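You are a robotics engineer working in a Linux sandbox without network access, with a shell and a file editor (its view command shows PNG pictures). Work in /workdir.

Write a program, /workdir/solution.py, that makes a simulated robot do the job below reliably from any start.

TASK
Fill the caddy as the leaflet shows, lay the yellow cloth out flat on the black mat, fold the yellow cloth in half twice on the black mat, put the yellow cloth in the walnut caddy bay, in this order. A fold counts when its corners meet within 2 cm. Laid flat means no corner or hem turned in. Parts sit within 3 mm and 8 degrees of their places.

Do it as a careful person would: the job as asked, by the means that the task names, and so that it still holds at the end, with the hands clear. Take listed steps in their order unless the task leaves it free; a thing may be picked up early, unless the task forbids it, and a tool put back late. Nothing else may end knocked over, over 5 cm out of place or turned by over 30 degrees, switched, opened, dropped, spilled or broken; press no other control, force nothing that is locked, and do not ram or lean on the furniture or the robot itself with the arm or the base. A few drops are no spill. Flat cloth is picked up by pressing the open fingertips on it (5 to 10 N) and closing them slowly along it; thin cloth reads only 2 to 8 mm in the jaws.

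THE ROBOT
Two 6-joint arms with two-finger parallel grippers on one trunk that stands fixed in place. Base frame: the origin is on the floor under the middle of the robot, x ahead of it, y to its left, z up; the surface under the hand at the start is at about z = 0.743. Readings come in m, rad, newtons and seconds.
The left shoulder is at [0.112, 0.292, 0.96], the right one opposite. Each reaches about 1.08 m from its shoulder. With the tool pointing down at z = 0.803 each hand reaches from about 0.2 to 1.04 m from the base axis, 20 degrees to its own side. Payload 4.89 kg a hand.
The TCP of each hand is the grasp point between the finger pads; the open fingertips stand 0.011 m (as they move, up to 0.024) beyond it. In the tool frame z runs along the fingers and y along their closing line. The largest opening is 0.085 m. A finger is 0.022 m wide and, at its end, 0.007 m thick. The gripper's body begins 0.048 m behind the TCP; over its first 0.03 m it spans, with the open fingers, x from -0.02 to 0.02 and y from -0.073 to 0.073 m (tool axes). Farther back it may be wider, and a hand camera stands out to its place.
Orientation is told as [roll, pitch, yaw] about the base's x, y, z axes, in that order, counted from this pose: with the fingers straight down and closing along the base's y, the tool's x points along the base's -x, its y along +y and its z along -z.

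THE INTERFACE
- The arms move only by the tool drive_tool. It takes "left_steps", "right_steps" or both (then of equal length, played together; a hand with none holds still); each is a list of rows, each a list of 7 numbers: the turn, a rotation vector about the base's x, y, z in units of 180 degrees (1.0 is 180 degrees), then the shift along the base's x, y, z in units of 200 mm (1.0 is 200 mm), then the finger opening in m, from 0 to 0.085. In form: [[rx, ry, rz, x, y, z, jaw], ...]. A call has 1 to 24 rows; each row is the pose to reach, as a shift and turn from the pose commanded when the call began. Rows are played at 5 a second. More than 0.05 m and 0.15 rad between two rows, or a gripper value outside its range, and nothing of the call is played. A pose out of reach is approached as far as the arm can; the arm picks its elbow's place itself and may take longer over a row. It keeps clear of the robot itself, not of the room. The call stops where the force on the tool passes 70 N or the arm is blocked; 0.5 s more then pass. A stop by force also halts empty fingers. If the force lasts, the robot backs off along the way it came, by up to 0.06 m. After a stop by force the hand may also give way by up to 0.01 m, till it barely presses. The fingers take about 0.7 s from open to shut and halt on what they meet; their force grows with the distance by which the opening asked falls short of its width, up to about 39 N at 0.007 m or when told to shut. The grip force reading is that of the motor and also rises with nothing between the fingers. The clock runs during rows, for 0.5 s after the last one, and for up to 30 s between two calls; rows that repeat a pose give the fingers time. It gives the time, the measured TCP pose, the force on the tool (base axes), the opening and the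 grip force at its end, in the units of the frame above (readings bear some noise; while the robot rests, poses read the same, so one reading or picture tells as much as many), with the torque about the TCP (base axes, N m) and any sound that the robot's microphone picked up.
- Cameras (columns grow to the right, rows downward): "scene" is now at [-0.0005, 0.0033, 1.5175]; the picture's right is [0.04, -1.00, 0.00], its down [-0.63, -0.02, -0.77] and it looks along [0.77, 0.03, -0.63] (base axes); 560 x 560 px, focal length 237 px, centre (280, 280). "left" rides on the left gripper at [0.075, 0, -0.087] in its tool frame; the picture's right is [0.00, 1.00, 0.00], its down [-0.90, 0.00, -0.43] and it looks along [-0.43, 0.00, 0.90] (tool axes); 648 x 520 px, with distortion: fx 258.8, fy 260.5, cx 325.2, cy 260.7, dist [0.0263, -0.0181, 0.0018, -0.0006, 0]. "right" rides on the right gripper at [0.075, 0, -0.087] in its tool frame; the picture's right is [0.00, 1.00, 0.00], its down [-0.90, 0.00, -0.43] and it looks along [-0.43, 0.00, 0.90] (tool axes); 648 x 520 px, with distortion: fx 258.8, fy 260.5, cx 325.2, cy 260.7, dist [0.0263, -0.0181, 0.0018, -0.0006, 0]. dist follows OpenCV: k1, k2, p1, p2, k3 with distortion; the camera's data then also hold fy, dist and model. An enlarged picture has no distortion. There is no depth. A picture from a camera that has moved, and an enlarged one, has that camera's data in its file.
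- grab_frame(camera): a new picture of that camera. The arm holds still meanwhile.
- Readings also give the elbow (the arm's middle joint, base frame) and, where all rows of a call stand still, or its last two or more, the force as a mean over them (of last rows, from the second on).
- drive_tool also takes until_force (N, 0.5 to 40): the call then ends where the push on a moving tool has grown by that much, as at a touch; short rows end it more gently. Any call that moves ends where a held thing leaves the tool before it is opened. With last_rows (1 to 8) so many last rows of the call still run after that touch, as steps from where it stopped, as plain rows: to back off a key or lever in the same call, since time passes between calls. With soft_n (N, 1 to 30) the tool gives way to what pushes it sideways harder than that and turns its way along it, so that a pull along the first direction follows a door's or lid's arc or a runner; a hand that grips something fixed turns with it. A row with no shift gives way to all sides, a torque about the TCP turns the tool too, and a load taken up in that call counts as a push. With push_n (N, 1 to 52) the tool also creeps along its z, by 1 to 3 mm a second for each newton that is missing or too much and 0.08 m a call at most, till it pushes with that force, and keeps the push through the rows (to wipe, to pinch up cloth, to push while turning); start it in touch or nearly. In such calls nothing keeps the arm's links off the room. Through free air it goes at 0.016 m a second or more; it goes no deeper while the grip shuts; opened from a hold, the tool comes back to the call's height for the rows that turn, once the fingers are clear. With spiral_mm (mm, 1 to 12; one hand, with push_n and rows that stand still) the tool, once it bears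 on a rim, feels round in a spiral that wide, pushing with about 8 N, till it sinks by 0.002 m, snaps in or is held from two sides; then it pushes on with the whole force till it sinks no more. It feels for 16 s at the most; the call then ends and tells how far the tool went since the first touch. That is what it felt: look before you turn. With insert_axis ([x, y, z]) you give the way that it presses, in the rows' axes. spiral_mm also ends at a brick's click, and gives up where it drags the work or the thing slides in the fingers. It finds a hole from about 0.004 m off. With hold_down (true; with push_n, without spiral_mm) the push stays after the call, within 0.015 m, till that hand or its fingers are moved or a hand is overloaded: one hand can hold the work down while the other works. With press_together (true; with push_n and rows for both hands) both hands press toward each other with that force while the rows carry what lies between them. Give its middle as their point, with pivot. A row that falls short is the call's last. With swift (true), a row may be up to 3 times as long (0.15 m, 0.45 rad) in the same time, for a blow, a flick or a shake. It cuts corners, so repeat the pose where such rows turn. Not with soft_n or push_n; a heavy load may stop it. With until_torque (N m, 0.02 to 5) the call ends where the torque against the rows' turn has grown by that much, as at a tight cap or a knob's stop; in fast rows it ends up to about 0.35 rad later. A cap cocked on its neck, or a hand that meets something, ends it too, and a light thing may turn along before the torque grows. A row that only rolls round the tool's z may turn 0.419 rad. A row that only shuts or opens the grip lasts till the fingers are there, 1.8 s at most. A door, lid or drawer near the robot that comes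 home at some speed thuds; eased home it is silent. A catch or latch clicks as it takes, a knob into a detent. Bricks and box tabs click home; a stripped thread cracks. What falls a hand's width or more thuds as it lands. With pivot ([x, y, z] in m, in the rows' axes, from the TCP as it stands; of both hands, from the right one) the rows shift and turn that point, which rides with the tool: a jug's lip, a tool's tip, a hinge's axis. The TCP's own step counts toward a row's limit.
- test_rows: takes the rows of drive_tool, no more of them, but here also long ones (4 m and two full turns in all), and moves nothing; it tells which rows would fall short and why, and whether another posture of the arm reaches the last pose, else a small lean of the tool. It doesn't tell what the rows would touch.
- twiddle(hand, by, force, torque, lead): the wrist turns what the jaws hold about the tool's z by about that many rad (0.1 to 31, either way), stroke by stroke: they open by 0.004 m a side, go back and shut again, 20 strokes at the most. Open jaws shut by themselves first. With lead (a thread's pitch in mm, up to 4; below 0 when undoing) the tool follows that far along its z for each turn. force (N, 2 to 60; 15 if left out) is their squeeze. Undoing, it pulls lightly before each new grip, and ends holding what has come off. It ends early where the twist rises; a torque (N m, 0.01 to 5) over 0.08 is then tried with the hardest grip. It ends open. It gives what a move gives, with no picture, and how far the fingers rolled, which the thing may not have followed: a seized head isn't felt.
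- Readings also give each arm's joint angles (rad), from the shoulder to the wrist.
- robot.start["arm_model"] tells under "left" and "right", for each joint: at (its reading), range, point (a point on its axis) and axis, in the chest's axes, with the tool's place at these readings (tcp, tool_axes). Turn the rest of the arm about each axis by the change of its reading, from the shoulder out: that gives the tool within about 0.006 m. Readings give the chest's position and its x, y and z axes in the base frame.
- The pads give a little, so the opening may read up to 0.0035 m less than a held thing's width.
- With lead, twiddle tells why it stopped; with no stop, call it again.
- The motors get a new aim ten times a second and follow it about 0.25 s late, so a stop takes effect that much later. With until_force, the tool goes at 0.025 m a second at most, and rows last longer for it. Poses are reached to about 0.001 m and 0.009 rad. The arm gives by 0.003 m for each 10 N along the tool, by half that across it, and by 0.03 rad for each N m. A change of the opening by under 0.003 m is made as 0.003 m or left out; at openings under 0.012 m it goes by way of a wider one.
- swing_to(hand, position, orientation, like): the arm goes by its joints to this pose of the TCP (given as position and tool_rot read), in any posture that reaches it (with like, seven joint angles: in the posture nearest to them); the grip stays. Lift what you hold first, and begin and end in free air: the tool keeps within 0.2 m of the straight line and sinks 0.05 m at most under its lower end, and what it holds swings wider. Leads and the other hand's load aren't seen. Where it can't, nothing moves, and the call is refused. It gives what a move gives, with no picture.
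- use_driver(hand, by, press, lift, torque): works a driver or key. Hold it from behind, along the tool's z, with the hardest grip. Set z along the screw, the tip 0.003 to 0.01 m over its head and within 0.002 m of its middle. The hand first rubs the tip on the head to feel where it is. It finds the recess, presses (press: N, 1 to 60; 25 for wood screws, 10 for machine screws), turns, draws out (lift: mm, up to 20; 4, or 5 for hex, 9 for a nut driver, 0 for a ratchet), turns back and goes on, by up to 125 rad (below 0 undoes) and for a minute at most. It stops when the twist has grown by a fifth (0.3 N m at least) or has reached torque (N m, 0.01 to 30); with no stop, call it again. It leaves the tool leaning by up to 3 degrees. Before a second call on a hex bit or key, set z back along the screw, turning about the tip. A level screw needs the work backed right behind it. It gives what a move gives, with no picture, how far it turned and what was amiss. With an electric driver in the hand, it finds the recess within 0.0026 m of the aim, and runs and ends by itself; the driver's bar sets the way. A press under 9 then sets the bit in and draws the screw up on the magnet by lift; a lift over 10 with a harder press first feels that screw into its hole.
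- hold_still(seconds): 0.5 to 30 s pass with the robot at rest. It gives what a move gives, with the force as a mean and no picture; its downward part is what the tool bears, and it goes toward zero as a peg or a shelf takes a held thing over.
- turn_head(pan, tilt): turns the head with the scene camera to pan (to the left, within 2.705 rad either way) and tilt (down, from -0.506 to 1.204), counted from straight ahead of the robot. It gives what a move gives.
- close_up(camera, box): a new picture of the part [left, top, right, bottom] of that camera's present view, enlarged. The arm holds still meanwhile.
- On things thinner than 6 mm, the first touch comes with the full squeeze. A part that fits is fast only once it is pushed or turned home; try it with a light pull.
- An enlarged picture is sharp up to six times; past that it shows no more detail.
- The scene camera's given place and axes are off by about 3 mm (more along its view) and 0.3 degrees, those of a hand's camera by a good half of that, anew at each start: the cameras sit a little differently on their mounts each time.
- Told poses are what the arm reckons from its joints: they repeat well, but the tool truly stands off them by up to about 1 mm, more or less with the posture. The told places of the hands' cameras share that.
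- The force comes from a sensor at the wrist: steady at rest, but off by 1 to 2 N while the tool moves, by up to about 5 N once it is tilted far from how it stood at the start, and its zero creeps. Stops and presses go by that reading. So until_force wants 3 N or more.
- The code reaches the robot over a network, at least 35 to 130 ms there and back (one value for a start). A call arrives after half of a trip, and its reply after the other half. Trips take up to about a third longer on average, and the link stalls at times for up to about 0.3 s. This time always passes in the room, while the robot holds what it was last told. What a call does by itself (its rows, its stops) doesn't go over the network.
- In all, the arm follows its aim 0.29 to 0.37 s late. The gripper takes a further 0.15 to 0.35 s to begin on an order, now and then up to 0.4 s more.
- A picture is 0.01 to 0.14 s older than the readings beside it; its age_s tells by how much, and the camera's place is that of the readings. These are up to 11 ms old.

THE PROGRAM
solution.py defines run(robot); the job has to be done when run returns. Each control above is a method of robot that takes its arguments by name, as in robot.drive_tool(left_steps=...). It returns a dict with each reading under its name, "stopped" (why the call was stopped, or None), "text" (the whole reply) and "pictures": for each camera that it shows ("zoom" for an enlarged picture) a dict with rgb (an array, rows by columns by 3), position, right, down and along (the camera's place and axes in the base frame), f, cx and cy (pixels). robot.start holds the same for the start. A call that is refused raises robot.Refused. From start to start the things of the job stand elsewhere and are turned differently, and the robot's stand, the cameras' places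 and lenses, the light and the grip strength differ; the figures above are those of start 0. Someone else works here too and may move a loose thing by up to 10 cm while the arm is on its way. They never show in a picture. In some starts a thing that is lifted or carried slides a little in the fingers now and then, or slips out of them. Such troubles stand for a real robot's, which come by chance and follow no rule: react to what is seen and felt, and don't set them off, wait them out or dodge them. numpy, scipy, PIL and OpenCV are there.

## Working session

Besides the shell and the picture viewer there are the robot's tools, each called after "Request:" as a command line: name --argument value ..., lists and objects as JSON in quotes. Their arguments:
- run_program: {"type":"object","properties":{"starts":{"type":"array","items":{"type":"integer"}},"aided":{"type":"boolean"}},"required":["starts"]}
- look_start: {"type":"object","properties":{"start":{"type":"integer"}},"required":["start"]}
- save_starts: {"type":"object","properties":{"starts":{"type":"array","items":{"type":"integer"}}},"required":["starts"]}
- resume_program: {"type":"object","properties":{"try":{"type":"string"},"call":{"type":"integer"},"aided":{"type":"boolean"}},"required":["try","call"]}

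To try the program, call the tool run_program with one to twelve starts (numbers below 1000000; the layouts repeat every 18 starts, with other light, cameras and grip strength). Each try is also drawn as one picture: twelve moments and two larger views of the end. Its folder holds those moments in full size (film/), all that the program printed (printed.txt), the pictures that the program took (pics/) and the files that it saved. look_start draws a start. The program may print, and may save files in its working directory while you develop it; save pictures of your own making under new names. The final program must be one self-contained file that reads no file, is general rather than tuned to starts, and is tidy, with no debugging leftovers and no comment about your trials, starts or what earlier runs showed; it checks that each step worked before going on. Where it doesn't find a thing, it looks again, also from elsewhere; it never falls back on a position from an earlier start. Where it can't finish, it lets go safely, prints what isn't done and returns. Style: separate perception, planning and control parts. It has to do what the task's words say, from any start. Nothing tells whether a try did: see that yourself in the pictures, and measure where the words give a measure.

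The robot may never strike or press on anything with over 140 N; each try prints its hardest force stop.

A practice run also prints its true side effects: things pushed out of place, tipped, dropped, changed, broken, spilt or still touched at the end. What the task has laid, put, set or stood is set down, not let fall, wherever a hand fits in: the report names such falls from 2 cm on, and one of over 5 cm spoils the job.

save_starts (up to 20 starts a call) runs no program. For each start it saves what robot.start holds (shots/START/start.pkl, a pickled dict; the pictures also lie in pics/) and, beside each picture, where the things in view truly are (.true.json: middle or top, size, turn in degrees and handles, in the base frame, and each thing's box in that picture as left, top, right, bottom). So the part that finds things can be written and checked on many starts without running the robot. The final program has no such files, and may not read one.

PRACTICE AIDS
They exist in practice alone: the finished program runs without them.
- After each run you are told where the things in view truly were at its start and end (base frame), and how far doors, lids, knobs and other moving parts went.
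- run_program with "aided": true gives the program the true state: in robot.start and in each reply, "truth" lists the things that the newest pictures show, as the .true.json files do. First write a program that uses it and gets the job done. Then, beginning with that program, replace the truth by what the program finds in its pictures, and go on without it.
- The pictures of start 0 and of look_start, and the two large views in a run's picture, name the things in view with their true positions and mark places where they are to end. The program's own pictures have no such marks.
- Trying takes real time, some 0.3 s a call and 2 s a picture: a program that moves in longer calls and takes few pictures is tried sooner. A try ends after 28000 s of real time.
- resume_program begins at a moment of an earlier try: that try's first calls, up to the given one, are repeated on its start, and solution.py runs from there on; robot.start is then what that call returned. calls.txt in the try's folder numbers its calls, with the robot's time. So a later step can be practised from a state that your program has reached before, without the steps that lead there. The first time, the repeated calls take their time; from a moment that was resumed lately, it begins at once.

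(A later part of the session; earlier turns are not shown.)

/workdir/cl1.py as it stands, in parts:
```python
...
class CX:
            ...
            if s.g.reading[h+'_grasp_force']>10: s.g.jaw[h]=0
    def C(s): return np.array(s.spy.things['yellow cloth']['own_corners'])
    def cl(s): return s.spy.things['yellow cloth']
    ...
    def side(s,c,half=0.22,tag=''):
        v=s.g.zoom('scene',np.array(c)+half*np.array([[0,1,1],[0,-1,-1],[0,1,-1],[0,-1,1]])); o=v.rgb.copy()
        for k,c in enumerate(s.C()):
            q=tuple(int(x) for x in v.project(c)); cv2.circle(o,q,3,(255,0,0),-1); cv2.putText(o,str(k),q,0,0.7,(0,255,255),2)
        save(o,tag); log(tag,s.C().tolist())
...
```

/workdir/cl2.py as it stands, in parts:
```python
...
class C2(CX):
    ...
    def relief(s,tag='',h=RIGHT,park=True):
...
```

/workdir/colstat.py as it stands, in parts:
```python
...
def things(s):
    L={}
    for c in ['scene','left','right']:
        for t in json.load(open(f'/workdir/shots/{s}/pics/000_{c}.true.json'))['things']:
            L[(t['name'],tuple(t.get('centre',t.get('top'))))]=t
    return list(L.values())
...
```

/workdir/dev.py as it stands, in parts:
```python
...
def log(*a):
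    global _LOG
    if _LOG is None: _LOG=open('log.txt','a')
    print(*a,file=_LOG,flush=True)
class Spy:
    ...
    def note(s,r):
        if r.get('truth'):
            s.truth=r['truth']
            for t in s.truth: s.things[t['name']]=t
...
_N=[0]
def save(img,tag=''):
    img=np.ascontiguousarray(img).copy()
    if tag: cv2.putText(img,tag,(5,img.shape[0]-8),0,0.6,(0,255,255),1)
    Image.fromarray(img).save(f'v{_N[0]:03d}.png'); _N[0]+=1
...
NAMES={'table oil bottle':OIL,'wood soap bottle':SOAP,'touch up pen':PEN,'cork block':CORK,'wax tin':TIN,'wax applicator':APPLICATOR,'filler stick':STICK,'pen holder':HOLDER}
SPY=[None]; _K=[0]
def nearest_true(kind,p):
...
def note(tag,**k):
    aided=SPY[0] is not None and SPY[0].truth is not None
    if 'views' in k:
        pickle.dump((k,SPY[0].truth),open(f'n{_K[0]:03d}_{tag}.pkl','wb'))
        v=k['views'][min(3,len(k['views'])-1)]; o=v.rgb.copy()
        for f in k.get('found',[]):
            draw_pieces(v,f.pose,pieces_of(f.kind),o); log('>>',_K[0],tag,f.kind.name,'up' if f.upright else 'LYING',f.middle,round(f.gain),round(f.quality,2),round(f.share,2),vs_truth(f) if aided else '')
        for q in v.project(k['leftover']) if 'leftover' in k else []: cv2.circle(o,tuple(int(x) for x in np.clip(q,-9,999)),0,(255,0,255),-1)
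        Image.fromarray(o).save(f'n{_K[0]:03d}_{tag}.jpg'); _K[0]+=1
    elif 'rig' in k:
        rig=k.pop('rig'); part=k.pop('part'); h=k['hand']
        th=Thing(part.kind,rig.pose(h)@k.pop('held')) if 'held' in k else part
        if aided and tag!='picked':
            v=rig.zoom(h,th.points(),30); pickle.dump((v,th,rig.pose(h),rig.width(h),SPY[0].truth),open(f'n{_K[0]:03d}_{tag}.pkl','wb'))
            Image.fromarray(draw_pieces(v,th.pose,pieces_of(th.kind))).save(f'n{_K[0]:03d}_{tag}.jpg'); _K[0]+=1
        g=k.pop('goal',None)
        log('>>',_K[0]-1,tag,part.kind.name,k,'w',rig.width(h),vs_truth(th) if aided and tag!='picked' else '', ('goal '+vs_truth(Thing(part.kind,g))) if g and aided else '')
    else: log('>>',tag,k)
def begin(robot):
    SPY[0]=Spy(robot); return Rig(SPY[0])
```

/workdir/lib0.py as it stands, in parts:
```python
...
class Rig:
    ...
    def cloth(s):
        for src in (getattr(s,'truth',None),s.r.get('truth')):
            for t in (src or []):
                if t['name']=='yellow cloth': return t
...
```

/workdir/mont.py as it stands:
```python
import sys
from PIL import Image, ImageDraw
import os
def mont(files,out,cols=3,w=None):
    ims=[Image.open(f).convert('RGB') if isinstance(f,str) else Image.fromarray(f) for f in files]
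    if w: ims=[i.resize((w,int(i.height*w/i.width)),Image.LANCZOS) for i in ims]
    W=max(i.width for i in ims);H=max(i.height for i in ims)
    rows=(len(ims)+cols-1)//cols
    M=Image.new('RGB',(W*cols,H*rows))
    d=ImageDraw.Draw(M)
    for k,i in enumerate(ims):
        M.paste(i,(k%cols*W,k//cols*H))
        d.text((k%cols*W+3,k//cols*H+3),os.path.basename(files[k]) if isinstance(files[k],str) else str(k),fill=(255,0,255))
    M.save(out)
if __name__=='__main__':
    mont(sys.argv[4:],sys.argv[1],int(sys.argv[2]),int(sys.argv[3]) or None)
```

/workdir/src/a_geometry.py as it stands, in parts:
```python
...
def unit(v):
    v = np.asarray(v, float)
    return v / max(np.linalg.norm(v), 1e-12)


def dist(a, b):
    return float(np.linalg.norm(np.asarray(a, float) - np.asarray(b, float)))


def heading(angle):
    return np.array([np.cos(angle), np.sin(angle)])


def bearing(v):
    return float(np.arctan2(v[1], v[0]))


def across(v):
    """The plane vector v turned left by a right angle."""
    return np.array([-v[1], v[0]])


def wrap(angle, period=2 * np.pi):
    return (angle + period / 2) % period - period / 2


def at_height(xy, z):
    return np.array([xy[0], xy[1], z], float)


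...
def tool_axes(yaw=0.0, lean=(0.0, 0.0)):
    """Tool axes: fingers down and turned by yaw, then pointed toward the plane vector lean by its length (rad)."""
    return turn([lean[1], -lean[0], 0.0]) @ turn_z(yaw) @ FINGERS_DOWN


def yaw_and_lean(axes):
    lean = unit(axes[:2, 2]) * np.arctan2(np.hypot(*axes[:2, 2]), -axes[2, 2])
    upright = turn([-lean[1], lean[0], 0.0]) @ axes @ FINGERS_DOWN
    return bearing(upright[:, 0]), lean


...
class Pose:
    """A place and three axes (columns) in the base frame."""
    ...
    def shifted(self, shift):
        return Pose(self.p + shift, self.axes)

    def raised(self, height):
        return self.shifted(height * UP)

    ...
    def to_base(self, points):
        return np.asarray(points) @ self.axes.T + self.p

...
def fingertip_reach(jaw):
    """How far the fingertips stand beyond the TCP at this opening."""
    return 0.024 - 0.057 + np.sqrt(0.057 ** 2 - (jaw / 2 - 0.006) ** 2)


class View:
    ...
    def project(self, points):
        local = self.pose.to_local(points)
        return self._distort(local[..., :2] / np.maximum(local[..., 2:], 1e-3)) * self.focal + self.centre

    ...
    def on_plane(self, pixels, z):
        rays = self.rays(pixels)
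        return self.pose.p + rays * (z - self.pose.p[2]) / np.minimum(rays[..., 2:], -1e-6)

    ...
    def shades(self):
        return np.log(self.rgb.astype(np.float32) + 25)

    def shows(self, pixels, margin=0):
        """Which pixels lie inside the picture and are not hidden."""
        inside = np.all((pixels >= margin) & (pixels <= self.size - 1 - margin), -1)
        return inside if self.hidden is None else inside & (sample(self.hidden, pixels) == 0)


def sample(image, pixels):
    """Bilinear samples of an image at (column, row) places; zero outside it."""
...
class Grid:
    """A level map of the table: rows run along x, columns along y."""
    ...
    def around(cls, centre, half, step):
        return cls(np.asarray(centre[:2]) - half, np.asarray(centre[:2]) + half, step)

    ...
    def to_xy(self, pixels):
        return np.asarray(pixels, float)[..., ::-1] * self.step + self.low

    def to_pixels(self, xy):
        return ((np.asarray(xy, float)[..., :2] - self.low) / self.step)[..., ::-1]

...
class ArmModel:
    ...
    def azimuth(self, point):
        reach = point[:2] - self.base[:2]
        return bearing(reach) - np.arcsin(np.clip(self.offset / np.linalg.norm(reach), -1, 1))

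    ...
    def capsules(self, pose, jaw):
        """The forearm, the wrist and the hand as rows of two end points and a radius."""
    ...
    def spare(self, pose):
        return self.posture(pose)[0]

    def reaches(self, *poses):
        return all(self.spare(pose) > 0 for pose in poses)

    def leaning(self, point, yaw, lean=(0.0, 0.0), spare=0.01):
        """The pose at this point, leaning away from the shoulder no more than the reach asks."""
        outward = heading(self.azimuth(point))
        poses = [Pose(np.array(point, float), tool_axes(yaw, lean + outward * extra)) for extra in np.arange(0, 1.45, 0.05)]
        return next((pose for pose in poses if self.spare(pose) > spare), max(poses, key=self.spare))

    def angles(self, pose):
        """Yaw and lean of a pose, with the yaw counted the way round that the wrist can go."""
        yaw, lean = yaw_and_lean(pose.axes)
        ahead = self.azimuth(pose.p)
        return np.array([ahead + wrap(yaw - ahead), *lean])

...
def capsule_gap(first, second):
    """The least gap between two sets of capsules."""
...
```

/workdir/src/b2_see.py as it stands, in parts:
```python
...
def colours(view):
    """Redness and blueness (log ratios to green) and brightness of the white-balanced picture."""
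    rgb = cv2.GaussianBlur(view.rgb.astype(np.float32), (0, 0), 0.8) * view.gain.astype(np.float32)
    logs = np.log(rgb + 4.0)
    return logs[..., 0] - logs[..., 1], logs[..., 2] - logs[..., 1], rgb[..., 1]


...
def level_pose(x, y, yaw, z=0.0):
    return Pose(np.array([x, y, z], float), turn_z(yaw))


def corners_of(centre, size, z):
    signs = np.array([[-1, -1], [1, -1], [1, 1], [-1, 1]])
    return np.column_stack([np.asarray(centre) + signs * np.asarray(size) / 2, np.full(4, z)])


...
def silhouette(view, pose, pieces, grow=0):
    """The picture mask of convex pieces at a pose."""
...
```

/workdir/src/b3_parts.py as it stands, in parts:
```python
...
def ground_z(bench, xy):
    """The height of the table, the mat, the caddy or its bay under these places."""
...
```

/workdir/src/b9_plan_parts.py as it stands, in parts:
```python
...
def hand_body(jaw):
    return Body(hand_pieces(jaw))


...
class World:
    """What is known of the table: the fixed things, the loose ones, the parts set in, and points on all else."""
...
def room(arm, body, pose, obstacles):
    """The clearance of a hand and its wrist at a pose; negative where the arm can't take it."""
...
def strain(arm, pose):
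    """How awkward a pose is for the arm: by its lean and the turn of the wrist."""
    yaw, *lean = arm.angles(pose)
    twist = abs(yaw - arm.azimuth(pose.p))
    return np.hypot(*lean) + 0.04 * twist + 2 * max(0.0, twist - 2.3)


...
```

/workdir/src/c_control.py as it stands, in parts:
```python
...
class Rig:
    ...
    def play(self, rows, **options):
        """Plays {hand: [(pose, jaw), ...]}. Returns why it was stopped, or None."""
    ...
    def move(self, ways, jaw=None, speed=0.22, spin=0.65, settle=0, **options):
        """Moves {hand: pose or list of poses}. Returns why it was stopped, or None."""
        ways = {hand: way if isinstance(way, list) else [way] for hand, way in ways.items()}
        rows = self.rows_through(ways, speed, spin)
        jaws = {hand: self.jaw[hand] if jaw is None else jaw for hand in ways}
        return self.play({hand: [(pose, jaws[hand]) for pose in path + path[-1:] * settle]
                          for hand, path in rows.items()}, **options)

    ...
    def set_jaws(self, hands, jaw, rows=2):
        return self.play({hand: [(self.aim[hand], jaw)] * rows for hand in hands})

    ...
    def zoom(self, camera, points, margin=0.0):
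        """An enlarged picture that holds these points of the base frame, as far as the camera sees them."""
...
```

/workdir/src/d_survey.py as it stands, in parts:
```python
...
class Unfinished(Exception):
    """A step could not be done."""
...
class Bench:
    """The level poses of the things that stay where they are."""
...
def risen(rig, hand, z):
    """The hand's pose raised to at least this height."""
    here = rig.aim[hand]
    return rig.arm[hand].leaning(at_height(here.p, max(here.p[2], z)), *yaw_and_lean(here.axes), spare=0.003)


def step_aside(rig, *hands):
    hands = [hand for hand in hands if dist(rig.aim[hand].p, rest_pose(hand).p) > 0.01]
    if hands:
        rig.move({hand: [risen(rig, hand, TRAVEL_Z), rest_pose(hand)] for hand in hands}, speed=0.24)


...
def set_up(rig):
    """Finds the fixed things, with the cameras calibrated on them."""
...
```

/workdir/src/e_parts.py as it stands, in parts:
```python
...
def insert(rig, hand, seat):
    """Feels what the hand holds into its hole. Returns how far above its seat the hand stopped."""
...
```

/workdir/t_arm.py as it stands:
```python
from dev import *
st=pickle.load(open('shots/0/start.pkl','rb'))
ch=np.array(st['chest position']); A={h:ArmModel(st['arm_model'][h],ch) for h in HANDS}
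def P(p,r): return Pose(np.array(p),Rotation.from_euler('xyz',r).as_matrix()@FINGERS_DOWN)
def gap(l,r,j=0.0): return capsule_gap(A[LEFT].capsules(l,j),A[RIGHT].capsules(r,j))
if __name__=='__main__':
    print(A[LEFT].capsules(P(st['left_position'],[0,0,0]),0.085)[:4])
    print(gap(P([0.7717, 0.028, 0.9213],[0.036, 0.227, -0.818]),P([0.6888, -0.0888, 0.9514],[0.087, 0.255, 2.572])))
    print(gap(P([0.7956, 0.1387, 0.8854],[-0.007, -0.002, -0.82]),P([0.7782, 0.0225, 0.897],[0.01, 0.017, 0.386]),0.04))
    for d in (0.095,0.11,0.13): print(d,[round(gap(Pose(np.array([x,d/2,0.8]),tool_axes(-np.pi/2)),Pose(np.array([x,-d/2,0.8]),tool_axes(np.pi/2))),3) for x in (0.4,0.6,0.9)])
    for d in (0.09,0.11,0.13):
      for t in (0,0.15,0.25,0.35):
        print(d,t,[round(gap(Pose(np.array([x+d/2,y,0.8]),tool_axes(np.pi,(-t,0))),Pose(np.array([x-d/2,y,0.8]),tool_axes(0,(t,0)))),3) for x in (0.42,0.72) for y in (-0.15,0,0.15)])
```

View /workdir/pics/m.png

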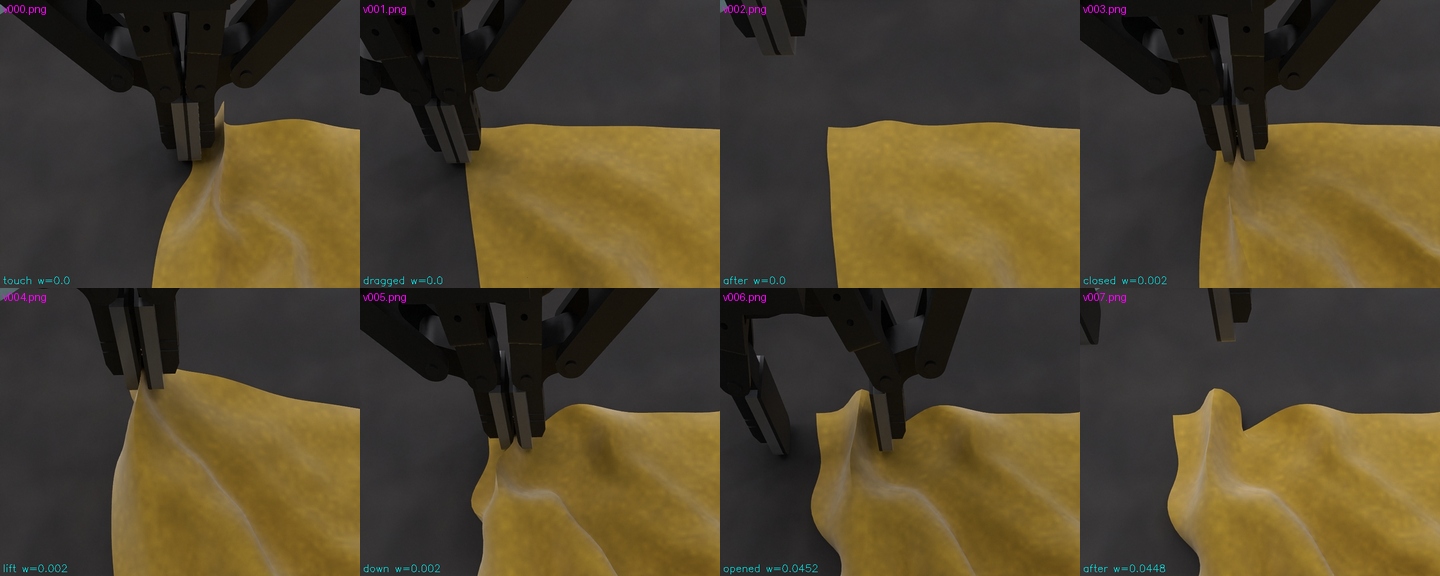

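```bash
cd /workdir
cat > src/b4_cloth.py <<'E'


# =============================================================================
# Perception: the cloth
# =============================================================================

def cloth_mask(view):
    """Where a picture shows the yellow cloth."""
    red, blue, _ = colours(view)
    mask = ((blue < -0.42) & (red > 0.03) & (red < 0.1 - 0.28 * blue) & (red < 0.33)).astype(np.uint8)
    return cv2.morphologyEx(mask, cv2.MORPH_CLOSE, np.ones((5, 5), np.uint8))


def weave(view):
    """The cloth's fine mottle at even contrast, the part of the picture where it counts, and the cloth's mask."""
    mask = cloth_mask(view) * (1 if view.hidden is None else 1 - view.hidden)
    inner = cv2.erode(mask, np.ones((5, 5), np.uint8)).astype(np.float32)

    def blur(image, sigma):
        return cv2.GaussianBlur(image * inner, (0, 0), sigma) / (cv2.GaussianBlur(inner, (0, 0), sigma) + 1e-4)

    light = view.shades[..., :2].mean(2)
    mottle = blur(light, 0.7) - blur(light, 2.5)
    return np.dstack([inner * mottle / np.sqrt(blur(mottle ** 2, 3.0) + 1e-5), inner, mask.astype(np.float32)])


def largest_patch(mask):
    count, labels, stats, _ = cv2.connectedComponentsWithStats(mask.astype(np.uint8))
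    return labels == (1 + np.argmax(stats[1:, cv2.CC_STAT_AREA]) if count > 1 else -1)


def disc(radius):
    return cv2.getStructuringElement(cv2.MORPH_ELLIPSE, (2 * radius + 1,) * 2)


class Relief:
    """The cloth from above, matched between two pictures: where it lies, and how high above the ground."""

    def __init__(self, views, bench, centre, half):
        self.views, self.grid = views, Grid.around(centre, half, 0.0015)
        feet = self.grid.points(0.0)
        self.ground = ground_z(bench, feet[..., :2])
        levels = TABLE_Z + np.concatenate([np.arange(-0.001, 0.02, 0.001), np.arange(0.02, 0.075, 0.0018)])
        weaves = [weave(view) for view in views]
        scores = np.array([self._match(weaves, z) for z in levels])
        sure = scores.max(0) > 0.45
        self.mask = largest_patch(ndimage.binary_fill_holes(cv2.morphologyEx(
            cv2.morphologyEx(sure.astype(np.uint8), cv2.MORPH_OPEN, disc(1)), cv2.MORPH_CLOSE, disc(4))))
        nearest = ndimage.distance_transform_edt(~sure, return_distances=False, return_indices=True)
        top = ndimage.median_filter(levels[scores.argmax(0)][tuple(nearest)], 5)
        self.height = np.where(self.mask, top - self.ground, 0.0).astype(np.float32)
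        self.doubtful = self.mask & ~sure
        self.seen = np.all([view.shows(view.project(self.grid.points(MAT_Z)), 3) for view in views], axis=0)
        contours, _ = cv2.findContours(self.mask.astype(np.uint8), cv2.RETR_EXTERNAL, cv2.CHAIN_APPROX_NONE)
        self.outline = even_loop(self.grid.to_xy(contours[0][:, 0]), 0.002) if contours else np.zeros((0, 2))

    def _match(self, weaves, z):
        coarse = Grid(self.grid.low, self.grid.low + self.grid.step * (np.array(self.grid.shape) + 8), self.grid.step * 8)
        cells = np.float32(np.indices(self.grid.shape)[::-1].transpose(1, 2, 0) / 8)
        first, second = (sample(image, cv2.remap(np.float32(view.project(coarse.points(z))), cells, None, cv2.INTER_LINEAR))
                         for view, image in zip(self.views, weaves))
        both = first[..., 1] * second[..., 1]
        sums = cv2.GaussianBlur(np.dstack([first[..., 0] * second[..., 0], first[..., 0] ** 2 * both, second[..., 0] ** 2 * both]),
                                (0, 0), 3.0)
        likeness = sums[..., 0] / np.sqrt(sums[..., 1] * sums[..., 2] + 0.001)
        return np.where(np.minimum(first[..., 2], second[..., 2]) > 0.5, likeness, -1.0).astype(np.float32)

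    @property
    def area(self):
        return float(self.mask.sum()) * self.grid.step ** 2

    @property
    def middle(self):
        return self.grid.to_xy(ndimage.center_of_mass(self.mask)[::-1])

    def at(self, image, xy):
        return sample(image.astype(np.float32), self.grid.to_pixels(xy))

    def heights(self, xy):
        """The cloth's heights at those of these places that it covers."""
        inside = self.at(self.mask, xy) > 0.99
        return self.at(self.height, xy)[inside] if inside.any() else np.zeros(1)


def even_loop(points, step):
    """A closed line, smoothed and marked at even steps, running counterclockwise."""
    points = ndimage.gaussian_filter1d(points, 1.2, axis=0, mode="wrap")
    points = points if cv2.contourArea(np.float32(points), oriented=True) > 0 else points[::-1]
    loop = np.vstack([points, points[:1]])
    marks = np.concatenate([[0.0], np.cumsum(np.linalg.norm(np.diff(loop, axis=0), axis=1))])
    return np.column_stack([np.interp(np.arange(0, marks[-1], step), marks, column) for column in loop.T])


@dataclass
class Corner:
    """A point that sticks out of the cloth's outline, its two edges, and how unlike a free flat corner it is."""
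    tip: np.ndarray
    edges: np.ndarray
    angle: float
    height: float
    flaw: float

    @property
    def inward(self):
        return unit(self.edges.sum(0))


def find_corners(relief):
    """The corners of the cloth's outline, the cleanest first."""
    outline, reach = relief.outline, 22
    if len(outline) < 4 * reach:
        return []
    sharpness = sum(np.sum((np.roll(outline, k, 0) + np.roll(outline, -k, 0) - 2 * outline) * inward_normals(outline), 1) / k
                    for k in (5, 10, 18))
    corners = []
    for index in np.flatnonzero((sharpness == ndimage.maximum_filter1d(sharpness, 21, mode="wrap")) & (sharpness > 0.003)):
        tip = outline[index]
        sides = [outline[(index + way * np.arange(3, reach)) % len(outline)] for way in (1, -1)]
        edges = np.array([unit(side[-6:].mean(0) - side[:3].mean(0)) for side in sides])
        crooked = max(np.abs((side - side.mean(0)) @ across(edge)).max() for side, edge in zip(sides, edges))
        angle = (bearing(edges[1]) - bearing(edges[0])) % (2 * np.pi)
        steps = np.arange(0.003, 0.045, 0.003)
        wedge = tip + np.array([a * edges[0] + b * edges[1] for a in steps for b in steps if a + b < 0.055])
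        if angle > 2.6 or relief.at(relief.seen, tip + np.array([heading(a) * 0.012 for a in range(6)])).min() < 0.5:
            continue
        heights = relief.heights(wedge)
        height = float(np.percentile(heights, 80))
        blunt = max(np.abs((tip - side.mean(0)) @ across(edge)) for side, edge in zip(sides, edges))
        flaw = abs(angle - np.pi / 2) / 0.4 + crooked / 0.004 + blunt / 0.006 + max(0.0, height - 0.003) / 0.006
        corners.append(Corner(tip, edges, float(angle), height, float(flaw)))
    return sorted(corners, key=lambda corner: corner.flaw)


def inward_normals(outline):
    tangents = np.roll(outline, -4, 0) - np.roll(outline, 4, 0)
    return tangents[:, ::-1] * (-1, 1) / np.maximum(np.linalg.norm(tangents, axis=1, keepdims=True), 1e-9)
E
cat >> dev.py <<'E'
def relief_image(r,corners=(),truth=None,pinches=(),tag='',px=420):
    g=r.grid; P=g.points(0.0); P[...,2]=r.ground+r.height
    o=sample(r.views[0].rgb,r.views[0].project(P)).copy()
    hc=cv2.applyColorMap(np.clip(r.height/0.03*255,0,255).astype(np.uint8),cv2.COLORMAP_TURBO)[...,::-1]*r.mask[...,None]
    hc[r.doubtful]//=2; hc[~r.seen]=(60,60,60)
    out=[]
    for im in (o,hc):
        k=px/im.shape[0]; im=cv2.resize(np.ascontiguousarray(im[::-1,::-1]),(px,px),interpolation=cv2.INTER_LINEAR)
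        q=lambda xy:tuple(int(round(v)) for v in (np.array(g.shape[::-1])-0.5-g.to_pixels(xy))*k)
        if im is not None and len(out)==0:
            for c in corners:
                for e in c.edges: cv2.line(im,q(c.tip),q(c.tip+e*0.025),(0,255,0),1)
                cv2.putText(im,f'{c.flaw:.1f}',q(c.tip-c.inward*0.022+(-0.005,0.014)),0,0.42,(255,255,255),1)
            for p in pinches: cv2.line(im,q(p.spot-p.closing*p.jaw/2),q(p.spot+p.closing*p.jaw/2),(0,0,255),2)
            cv2.putText(im,tag,(4,px-6),0,0.5,(0,255,255),1)
        if truth is not None:
            for n,c in enumerate(truth['own_corners']): cv2.circle(im,q(c[:2]),2,(255,0,0),-1)
        out.append(im)
    return out
E
cat > t_rel.py <<'E'
from dev import *
from mont import mont
V,cl,m=pickle.load(open('runs/014_start5/stereo.pkl','rb'))
b=Bench(level_pose(*m[:2],0),level_pose(m[0]-0.005,m[1]-0.32,0),None)
t=time.time(); r=Relief([V[1],V[3]],b,m,0.25); C=find_corners(r); print(time.time()-t,r.area)
for c in C: print(c.tip,round(c.angle,2),round(c.height,4),round(c.flaw,2))
mont(relief_image(r,C,cl,px=600),'pics/m.png',2)
E
python3 t_rel.py
```

```text
0.9460384845733643 0.04714875
[ 0.7327 -0.0031] 1.67 0.003 0.86
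[ 0.5434 -0.1703] 2.22 0.013 3.95
[ 0.4848 -0.1339] 1.84 0.0188 4.73
[0.5868 0.1287] 2.52 0.012 4.95
```

View /workdir/pics/m.png

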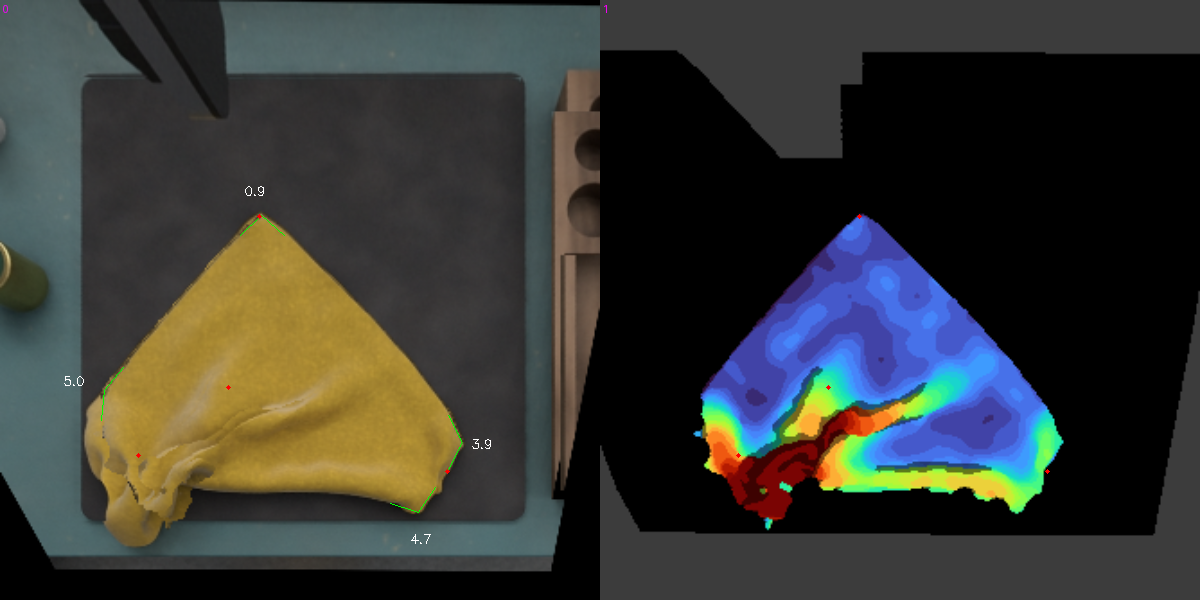

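```bash
cd /workdir; cat > src/b9z_plan_cloth.py <<'E'


# =============================================================================
# Planning: pinching and carrying the cloth
# =============================================================================

PINCH_JAW = 0.042
FINGER_WIDTH, FINGER_THICKNESS = 0.022, 0.007


@dataclass
class Pinch:
    """Where to pinch the cloth up: the jaws close along closing, and the corner's diagonal runs along inward."""
    spot: np.ndarray
    closing: np.ndarray
    inward: np.ndarray
    ground: float
    top: float
    flaw: float
    jaw: float = PINCH_JAW


def footprints(spot, closing, jaw, margin):
    """Points under each of the two fingertips."""
    offsets = [[side * depth * closing + width * across(closing)
                for depth in (jaw / 2, jaw / 2 + FINGER_THICKNESS + margin)
                for width in (-FINGER_WIDTH / 2 - margin, 0.0, FINGER_WIDTH / 2 + margin)] for side in (-1, 1)]
    return np.asarray(spot)[..., None, None, :] + np.array(offsets)


def pinches_at(corner, relief, jaw=PINCH_JAW):
    """Pinches across either edge of a corner or along its diagonal, as near its tip as both fingertips are on cloth."""
    spots = Grid.around(corner.tip, 0.06, 0.0015).points(0.0)[..., :2].reshape(-1, 2)
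    pinches = []
    for closing, penalty in ((across(corner.edges[0]), 0.0), (-across(corner.edges[1]), 0.0), (corner.inward, 1.0)):
        covered = relief.at(relief.mask, footprints(spots, closing, jaw, 0.0015)).min((1, 2)) > 0.5
        if covered.any():
            depth = np.where(covered, np.linalg.norm(spots - corner.tip - closing * jaw / 2, axis=1), np.inf)
            spot = spots[np.argmin(depth)]
            under = footprints(spot, closing, jaw, 0.0)
            heights, grounds = relief.at(relief.height, under), relief.at(relief.ground, under)
            flaw = penalty + depth.min() / 0.02 + heights.mean(1).max() / 0.015 + np.ptp(grounds) / 0.002
            pinches.append(Pinch(spot, closing, corner.inward, grounds.max(), heights.max(), corner.flaw + flaw, jaw))
    return pinches


def fingertip_pose(arm, spot, z, yaw, jaw):
    """The pose with both fingertips down at a spot, leaning about the closing line as far as the reach asks."""
    side = heading(yaw) * np.sign(heading(yaw) @ heading(arm.azimuth(at_height(spot, z))))
    for lean in np.arange(0.0, 0.65, 0.05):
        axes = tool_axes(yaw, side * lean)
        pose = Pose(at_height(spot, z + FINGER_WIDTH / 2 * np.sin(lean)) - axes[:, 2] * fingertip_reach(jaw), axes)
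        if arm.spare(pose) > 0.004 and arm.spare(pose.raised(0.04)) > 0.002:
            return pose
    return None


@dataclass
class Hold:
    """A hand's hold on the cloth: its pose at the pinch, and its yaw less the bearing of the corner's diagonal."""
    hand: str
    pinch: Pinch
    pose: Pose
    twist: float
    cost: float


def holds_for(hand, arm, pinches, obstacles):
    """The ways in which a hand can make these pinches, the best first."""
    found = []
    for pinch, side in itertools.product(pinches, (-1, 1)):
        yaw = bearing(pinch.closing) + side * np.pi / 2
        pose = fingertip_pose(arm, pinch.spot, pinch.ground, yaw, pinch.jaw)
        if pose is not None and room(arm, hand_body(pinch.jaw), pose, obstacles) > 0.004:
            twist = yaw - bearing(pinch.inward)
            camera_inward = max(0.0, OUTWARD[hand] * np.sin(twist - OUTWARD[hand] * np.pi / 2))
            found.append(Hold(hand, pinch, pose, twist, pinch.flaw + 3 * strain(arm, pose) + 0.5 * camera_inward))
    return sorted(found, key=lambda hold: hold.cost)


def trailing(hand, way, spread=np.pi / 4):
    """The bearing of a held corner's diagonal while the cloth is laid toward way (+1: ahead, -1: back) by both hands."""
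    return bearing([-way * np.cos(spread), -OUTWARD[hand] * np.sin(spread)])


def pair_poses(arms, centre, line, span, z, yaws):
    """Both hands a span apart with their fingertips at height z; line is the bearing from the right to the left one."""
    poses = {}
    for hand in HANDS:
        tips = at_height(np.asarray(centre[:2]) + heading(line) * OUTWARD[hand] * span / 2, z)
        poses[hand] = over_fingertips(arms[hand], tips, yaws[hand])
    return poses


def over_fingertips(arm, tips, yaw, lean=(0.0, 0.0)):
    """The pose with the shut fingertips at this point, leaning away from the shoulder no more than the reach asks."""
    outward = heading(arm.azimuth(tips))
    frames = (tool_axes(yaw, lean + outward * extra) for extra in np.arange(0.0, 1.2, 0.04))
    poses = [Pose(tips - axes[:, 2] * fingertip_reach(0.0), axes) for axes in frames]
    return next((pose for pose in poses if arm.spare(pose) > 0.006), max(poses, key=arm.spare))


def fingertips(pose):
    return pose.to_base([0.0, 0.0, fingertip_reach(0.0)])


def raising_path(arms, poses, centre, z):
    """Brings two hands from these poses up and side by side, without pulling the cloth between them."""
    left, right = (fingertips(poses[hand])[:2] for hand in HANDS)
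    line, span = bearing(left - right), dist(left, right)
    yaws = {hand: arms[hand].angles(poses[hand])[0] for hand in HANDS}
    swing = wrap(np.pi / 2 - line)
    return [pair_poses(arms, (left + right) / 2 * (1 - share) + centre[:2] * share, line + swing * share, span - 0.003,
                       MAT_Z + 0.06 + (z - MAT_Z - 0.06) * height, {hand: yaws[hand] + swing * share for hand in HANDS})
            for share, height in ((0.0, 0.0), (0.15, 0.35), (0.4, 0.65), (0.7, 0.9), (1.0, 1.0))]


def path_is_clear(arms, path, obstacles):
    """Whether both hands can follow a path of pose pairs, clear of the things and each other, and without unwinding."""
    for before, poses in zip(path[:1] + path, path):
        if capsule_gap(*(arms[hand].capsules(poses[hand], 0.0) for hand in HANDS)) < ARM_GAP + 0.004:
            return False
        for hand, arm in arms.items():
            unwinds = abs(arm.angles(poses[hand])[0] - arm.angles(before[hand])[0]) > np.pi
            if unwinds or room(arm, hand_body(0.0), poses[hand], obstacles) < 0.004:
                return False
    return True


def plan_pair(arms, options, mat, obstacles):
    """The best two holds for laying the cloth, among {hand: [Hold]}, and the way in which to lay it; or None."""
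    plans = []
    for left, right, way in itertools.product(options[LEFT], options[RIGHT], (-1, 1)):
        line = fingertips(left.pose)[:2] - fingertips(right.pose)[:2]
        swing = wrap(np.pi / 2 - bearing(line))
        if np.linalg.norm(line) < 0.1 or abs(swing) > 1.9:
            continue
        turns = [wrap(trailing(hold.hand, way) + hold.twist - yaw_and_lean(hold.pose.axes)[0] - swing) for hold in (left, right)]
        cost = left.cost + right.cost + 0.8 * abs(swing) + 1.2 * np.abs(turns).sum() + 60 * max(0.0, np.linalg.norm(line) - 0.27)
        plans.append((cost, {LEFT: left, RIGHT: right}, way))
    for cost, holds, way in sorted(plans, key=lambda plan: plan[0])[:60]:
        poses = {hand: hold.pose for hand, hold in holds.items()}
        if capsule_gap(*(arms[hand].capsules(poses[hand], PINCH_JAW) for hand in HANDS)) < ARM_GAP + 0.004:
            continue
        turned = pair_poses(arms, mat.p, np.pi / 2, 0.24, HANG_Z, {h: trailing(h, way) + holds[h].twist for h in HANDS})
        if path_is_clear(arms, [poses, *raising_path(arms, poses, mat.p, HANG_Z), turned], obstacles):
            return cost, holds, way
    return None


HANG_Z = MAT_Z + CLOTH_SIDE - 0.01
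E
cat > src/f_cloth.py <<'E'


# =============================================================================
# The job, third stage: laying the cloth out flat
# =============================================================================

def gaze(rig, hand, spot, lean, distance):
    """The pose from which a hand's camera looks past its fingers at a spot on the mat."""
    axes = tool_axes(-OUTWARD[hand] * np.pi / 2, lean)
    eye = at_height(spot, MAT_Z) - distance * axes @ unit([-0.12, 0.0, 1.0])
    return Pose(eye - axes @ rig.mount[hand].p, axes)


def scan(rig, world, hand, spot, half=0.24, distance=0.46):
    """The relief of the cloth round a spot, from two pictures of a free hand's camera."""
    arm = rig.arm[hand]
    outward = heading(arm.azimuth(at_height(spot, MAT_Z)))
    for extra in np.arange(0.0, 0.9, 0.04):
        poses = [gaze(rig, hand, spot, outward * extra + (side * 0.13, 0.0), distance) for side in (1, -1)]
        if arm.reaches(*poses) and all(rig.gap({hand: (pose, MAX_JAW)}) > 0.03 for pose in poses):
            break
    views = []
    for pose in sorted(poses, key=lambda pose: dist(pose.p, rig.aim[hand].p)):
        rig.move({hand: [risen(rig, hand, TRAVEL_Z), pose]}, jaw=MAX_JAW, speed=0.24, spin=0.72, settle=2)
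        views.append(rig.zoom(hand, corners_of(spot[:2], (1.7 * half, 1.7 * half), MAT_Z)))
    return Relief(views, world.bench, spot, half)


def locate_cloth(rig, world):
    """The middle of the cloth as the scene camera sees it."""
    step_aside(rig, *HANDS)
    table = world.bench.mat.to_base(corners_of((0.1, 0.0), (0.7, 1.25), TABLE_Z))
    view = rig.zoom("scene", table)
    patch = largest_patch(cloth_mask(view) & silhouette(view, level_pose(0, 0, 0), [table], grow=15))
    if patch.sum() < 150:
        raise Unfinished("the cloth was not found")
    return view.on_plane(np.argwhere(patch)[:, ::-1], MAT_Z + 0.01).mean(0)[:2]


def has_cloth(rig, hand):
    return rig.width(hand) > 0.0007


def pinch_up(rig, holds):
    """Presses the open fingertips on the cloth and closes them along it. Returns whether all these hands got it."""
    for hold in holds:
        hand, jaw = hold.hand, hold.pinch.jaw
        over = rig.arm[hand].leaning(at_height(hold.pose.p, TRAVEL_Z - 0.03), *yaw_and_lean(hold.pose.axes), spare=0.003)
        if rig.move({hand: [risen(rig, hand, TRAVEL_Z - 0.03), over, hold.pose.raised(hold.pinch.top + 0.012)]}, jaw=jaw):
            return False
    for hold in holds:
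        hand, jaw = hold.hand, hold.pinch.jaw
        rig.move({hand: hold.pose.raised(-0.01)}, speed=0.025, until_force=4)
        rig.play({hand: [(rig.aim[hand], opening) for opening in (jaw, jaw, *np.linspace(jaw, 0, 7)[1:], 0, 0)]}, push_n=7)
        note('pinch', hand=hand, w=rig.width(hand), dz=round((rig.pose(hand).p[2] - hold.pose.p[2]) * 1000, 1), flaw=round(hold.pinch.flaw, 1))
    rig.move({hold.hand: rig.aim[hold.hand].raised(0.03) for hold in holds}, speed=0.1)
    return all(has_cloth(rig, hold.hand) for hold in holds)


def release(rig, *hands):
    """Lets the cloth go and lifts these hands clear."""
    rig.set_jaws(hands, PINCH_JAW, rows=3)
    rig.move({hand: risen(rig, hand, rig.aim[hand].p[2] + 0.07) for hand in hands}, speed=0.15)


def follow(rig, path, **options):
    return rig.move({hand: [poses[hand] for poses in path] for hand in path[0]}, **options)


def drag_out(rig, world, hold):
    """Lets the cloth hang from one hand and draws it out over the mat, toward that hand's side."""
    hand, mat, arm = hold.hand, world.bench.mat, rig.arm[hold.hand]
    tail, head = (mat.to_base([x, y * OUTWARD[hand], 0.0])[:2] for x, y in ((0.05, -0.15), (-0.1, 0.2)))
    yaw = bearing(tail - head) + hold.twist
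    start = over_fingertips(arm, at_height(fingertips(rig.aim[hand]), MAT_Z + 0.3), yaw_and_lean(rig.aim[hand].axes)[0])
    path = [over_fingertips(arm, at_height(tail + share * (head - tail), MAT_Z + z), yaw)
            for share, z in ((0.0, 0.42), (0.05, 0.38), (0.55, 0.19), (1.0, 0.07))]
    step_aside(rig, *(other for other in HANDS if other != hand))
    rig.move({hand: [start, path[0]]}, speed=0.22, settle=2)
    rig.move({hand: path[1:]}, speed=0.16)
    return tail + 0.3 * (head - tail)


def stretch(rig):
    """Draws the hands apart till the cloth between them is taut. Returns their span."""
    line = unit(rig.aim[LEFT].p - rig.aim[RIGHT].p) * (1, 1, 0)
    room_left = (CLOTH_SIDE * 1.42 - hands_span(rig)) / 2
    rig.move({hand: rig.aim[hand].shifted(line * OUTWARD[hand] * room_left) for hand in HANDS}, speed=0.025, until_force=3.5)
    return hands_span(rig)


def hands_span(rig):
    return dist(*(fingertips(rig.pose(hand)) for hand in HANDS))


def lay(rig, world, holds, way):
    """Lifts the cloth by two holds, stretches it and draws it down over the mat. Returns the span held."""
    mat, arms = world.bench.mat, rig.arm
    follow(rig, raising_path(arms, rig.aim, mat.p, HANG_Z), speed=0.2)
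    span = stretch(rig) if all(has_cloth(rig, hand) for hand in HANDS) else hands_span(rig)
    spread = np.pi / 4 if span < CLOTH_SIDE else 1.2
    yaws = {hand: trailing(hand, way, spread) + holds[hand].twist for hand in HANDS}

    def poses(x, z):
        return pair_poses(arms, mat.to_base([way * x, max(0.0, span / 2 - 0.16), 0.0]), np.pi / 2, span, MAT_Z + z, yaws)

    span -= 0.015
    follow(rig, [poses(0.0, HANG_Z - MAT_Z)])
    if all(has_cloth(rig, hand) for hand in HANDS):
        span = stretch(rig) - 0.004
    note('stretched', span=span, w=[rig.width(h) for h in HANDS], way=way, look=rig)
    follow(rig, [poses(-0.17, 0.29)], speed=0.15, settle=2)
    follow(rig, [poses(x, z) for x, z in ((-0.15, 0.26), (-0.02, 0.13), (0.075, 0.04), (0.1, 0.025), (0.102, 0.01))], speed=0.12)
    return span


def spread_out(rig, world):
    mat, obstacles = world.bench.mat, world.obstacles()
    anchor, spot = None, locate_cloth(rig, world)
    for _ in range(10):
        free = [hand for hand in HANDS if anchor is None or hand != anchor.hand]
        viewer = min(free, key=lambda hand: dist(rig.arm[hand].base[:2], spot))
        step_aside(rig, *(hand for hand in free if hand != viewer))
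        relief = scan(rig, world, viewer, spot)
        corners = find_corners(relief)
        if anchor is not None:
            corners = [corner for corner in corners if dist(corner.tip, rig.aim[anchor.hand].p[:2]) > 0.15]
        pinches = [pinch for corner in corners[:5] for pinch in pinches_at(corner, relief)]
        options = {hand: holds_for(hand, rig.arm[hand], pinches, obstacles) for hand in free}
        if anchor is not None:
            options[anchor.hand] = [replace(anchor, pose=rig.aim[anchor.hand], cost=0.0)]
        good = {hand: [hold for hold in found if hold.pinch.flaw < 5.0 or anchor] for hand, found in options.items()}
        plan = plan_pair(rig.arm, good, mat, obstacles) if anchor is None or anchor.pinch.flaw < 5.0 else None
        chosen = [hold for hand, hold in plan[1].items() if hand in free] if plan else sorted(
            (hold for hand in free for hold in options[hand] if rig.gap({hand: (hold.pose, PINCH_JAW)}) > 0.015), key=lambda h: h.cost)[:1]
        note('relief', relief=relief, corners=corners, pinches=[hold.pinch for hold in chosen], cost=plan and plan[0])
        if anchor is None and relief.area > 0.9 * CLOTH_SIDE ** 2:
            return
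        step_aside(rig, *(hand for hand in free if hand not in [hold.hand for hold in chosen]))
        if not chosen or not pinch_up(rig, chosen):
            release(rig, *free)
            continue
        if plan:
            span = lay(rig, world, plan[1], plan[2])
            keep = span > CLOTH_SIDE and min(plan[1].values(), key=lambda hold: hold.pinch.flaw)
            anchor, spot = keep or None, mat.p[:2]
            release(rig, *(hand for hand in HANDS if not keep or hand != keep.hand))
        else:
            if anchor is not None:
                release(rig, anchor.hand)
            anchor = chosen[0]
            spot = drag_out(rig, world, anchor)
E
python3 - <<'E'
p='/workdir/dev.py'; s=open(p).read()
s=s.replace("""    if 'views' in k:
""","""    cl=SPY[0].things.get('yellow cloth') if aided else None
    if 'relief' in k:
        r=k.pop('relief'); C=k.pop('corners',()); P=k.pop('pinches',())
        pickle.dump((r.views,r.grid.low+r.grid.step*r.grid.shape[0]/2,r.grid.step*r.grid.shape[0]/2,BENCH[0],cl),open(f'n{_K[0]:03d}_{tag}.pkl','wb'))
        a,b=relief_image(r,C,cl,P,f"{_K[0]} {tag} {r.area/0.09:.2f} {cl and cl['lies_open']}")
        Image.fromarray(a).save(f'v{_N[0]:03d}.png'); Image.fromarray(b).save(f'h{_N[0]:03d}.png'); _N[0]+=1
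        log('>>',_K[0],tag,round(r.area/0.09,2),[round(c.flaw,1) for c in C],k,cl and cl['own_corners']); _K[0]+=1
    elif 'look' in k:
        rig=k.pop('look'); c=(rig.pose(LEFT).p+rig.pose(RIGHT).p)/2-0.15*UP
        if LOOK[0]: save(cv2.resize(rig.zoom('scene',c+0.22*np.array([[0,1,1],[0,-1,-1]])).rgb,(420,420),interpolation=cv2.INTER_AREA),f"{tag} {k.get('span',0):.3f}")
        log('>>',tag,k)
    elif 'views' in k:
""")
s=s.replace("SPY=[None];","BENCH=[None]; LOOK=[True]; SPY=[None];")
s+='''
def cloth_world(rig):
    """quick start for cloth trials: calibrate, no parts; keeps the calibration for resumes"""
    key='/workdir/pics/cal_%s.pkl'%os.path.basename(os.getcwd()).split('start')[1]
    if rig.reading['time']>5 and os.path.exists(key): b,rig.errors,rig.gains=pickle.load(open(key,'rb'))
    else:
        b=set_up(rig); pickle.dump((b,rig.errors,rig.gains),open(key,'wb'))
    for h in HANDS:
        if rig.reading[h+'_grasp_force']>10: rig.jaw[h]=0
    BENCH[0]=b; return World(b)
'''
open(p,'w').write(s)
E
cat > solution.py <<'E'
import sys,os
sys.path.insert(0,'/workdir')
from dev import *
def run(robot):
    rig=begin(robot)
    try:
        spread_out(rig,cloth_world(rig))
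    except Unfinished as e: print('UNFINISHED',e)
E
cat > t_x.py <<'E'
from dev import *
from t_arm import A
V,cl,m=pickle.load(open('runs/014_start5/stereo.pkl','rb'))
b=Bench(level_pose(*m[:2],0),level_pose(m[0]-0.005,m[1]-0.32,0),level_pose(m[0]+0.35,0,0))
r=Relief([V[1],V[3]],b,m,0.25); C=find_corners(r); t=time.time()
P=[p for c in C for p in pinches_at(c,r)]; print([round(p.flaw,1) for p in P]); ob=World(b).obstacles()
o={h:holds_for(h,A[h],P,ob) for h in HANDS}; print(time.time()-t)
pl=plan_pair(A,o,b.mat,ob); print(time.time()-t,pl[0],pl[2],[(h.pinch.spot,h.twist) for h in pl[1].values()])
E
python3 t_x.py
```

```text
[np.float64(1.8), np.float64(1.7), np.float64(2.9), np.float64(5.4), np.float64(5.5), np.float64(6.5), np.float64(6.4), np.float64(6.7), np.float64(7.7), np.float64(6.0), np.float64(5.8), np.float64(6.9)]
0.24524354934692383
0.33948850631713867 8.177560929145406 1 [(array([0.7027, 0.0089]), 7.1186803654882045), (array([ 0.5404, -0.1388]), -1.1119319239087502)]
```

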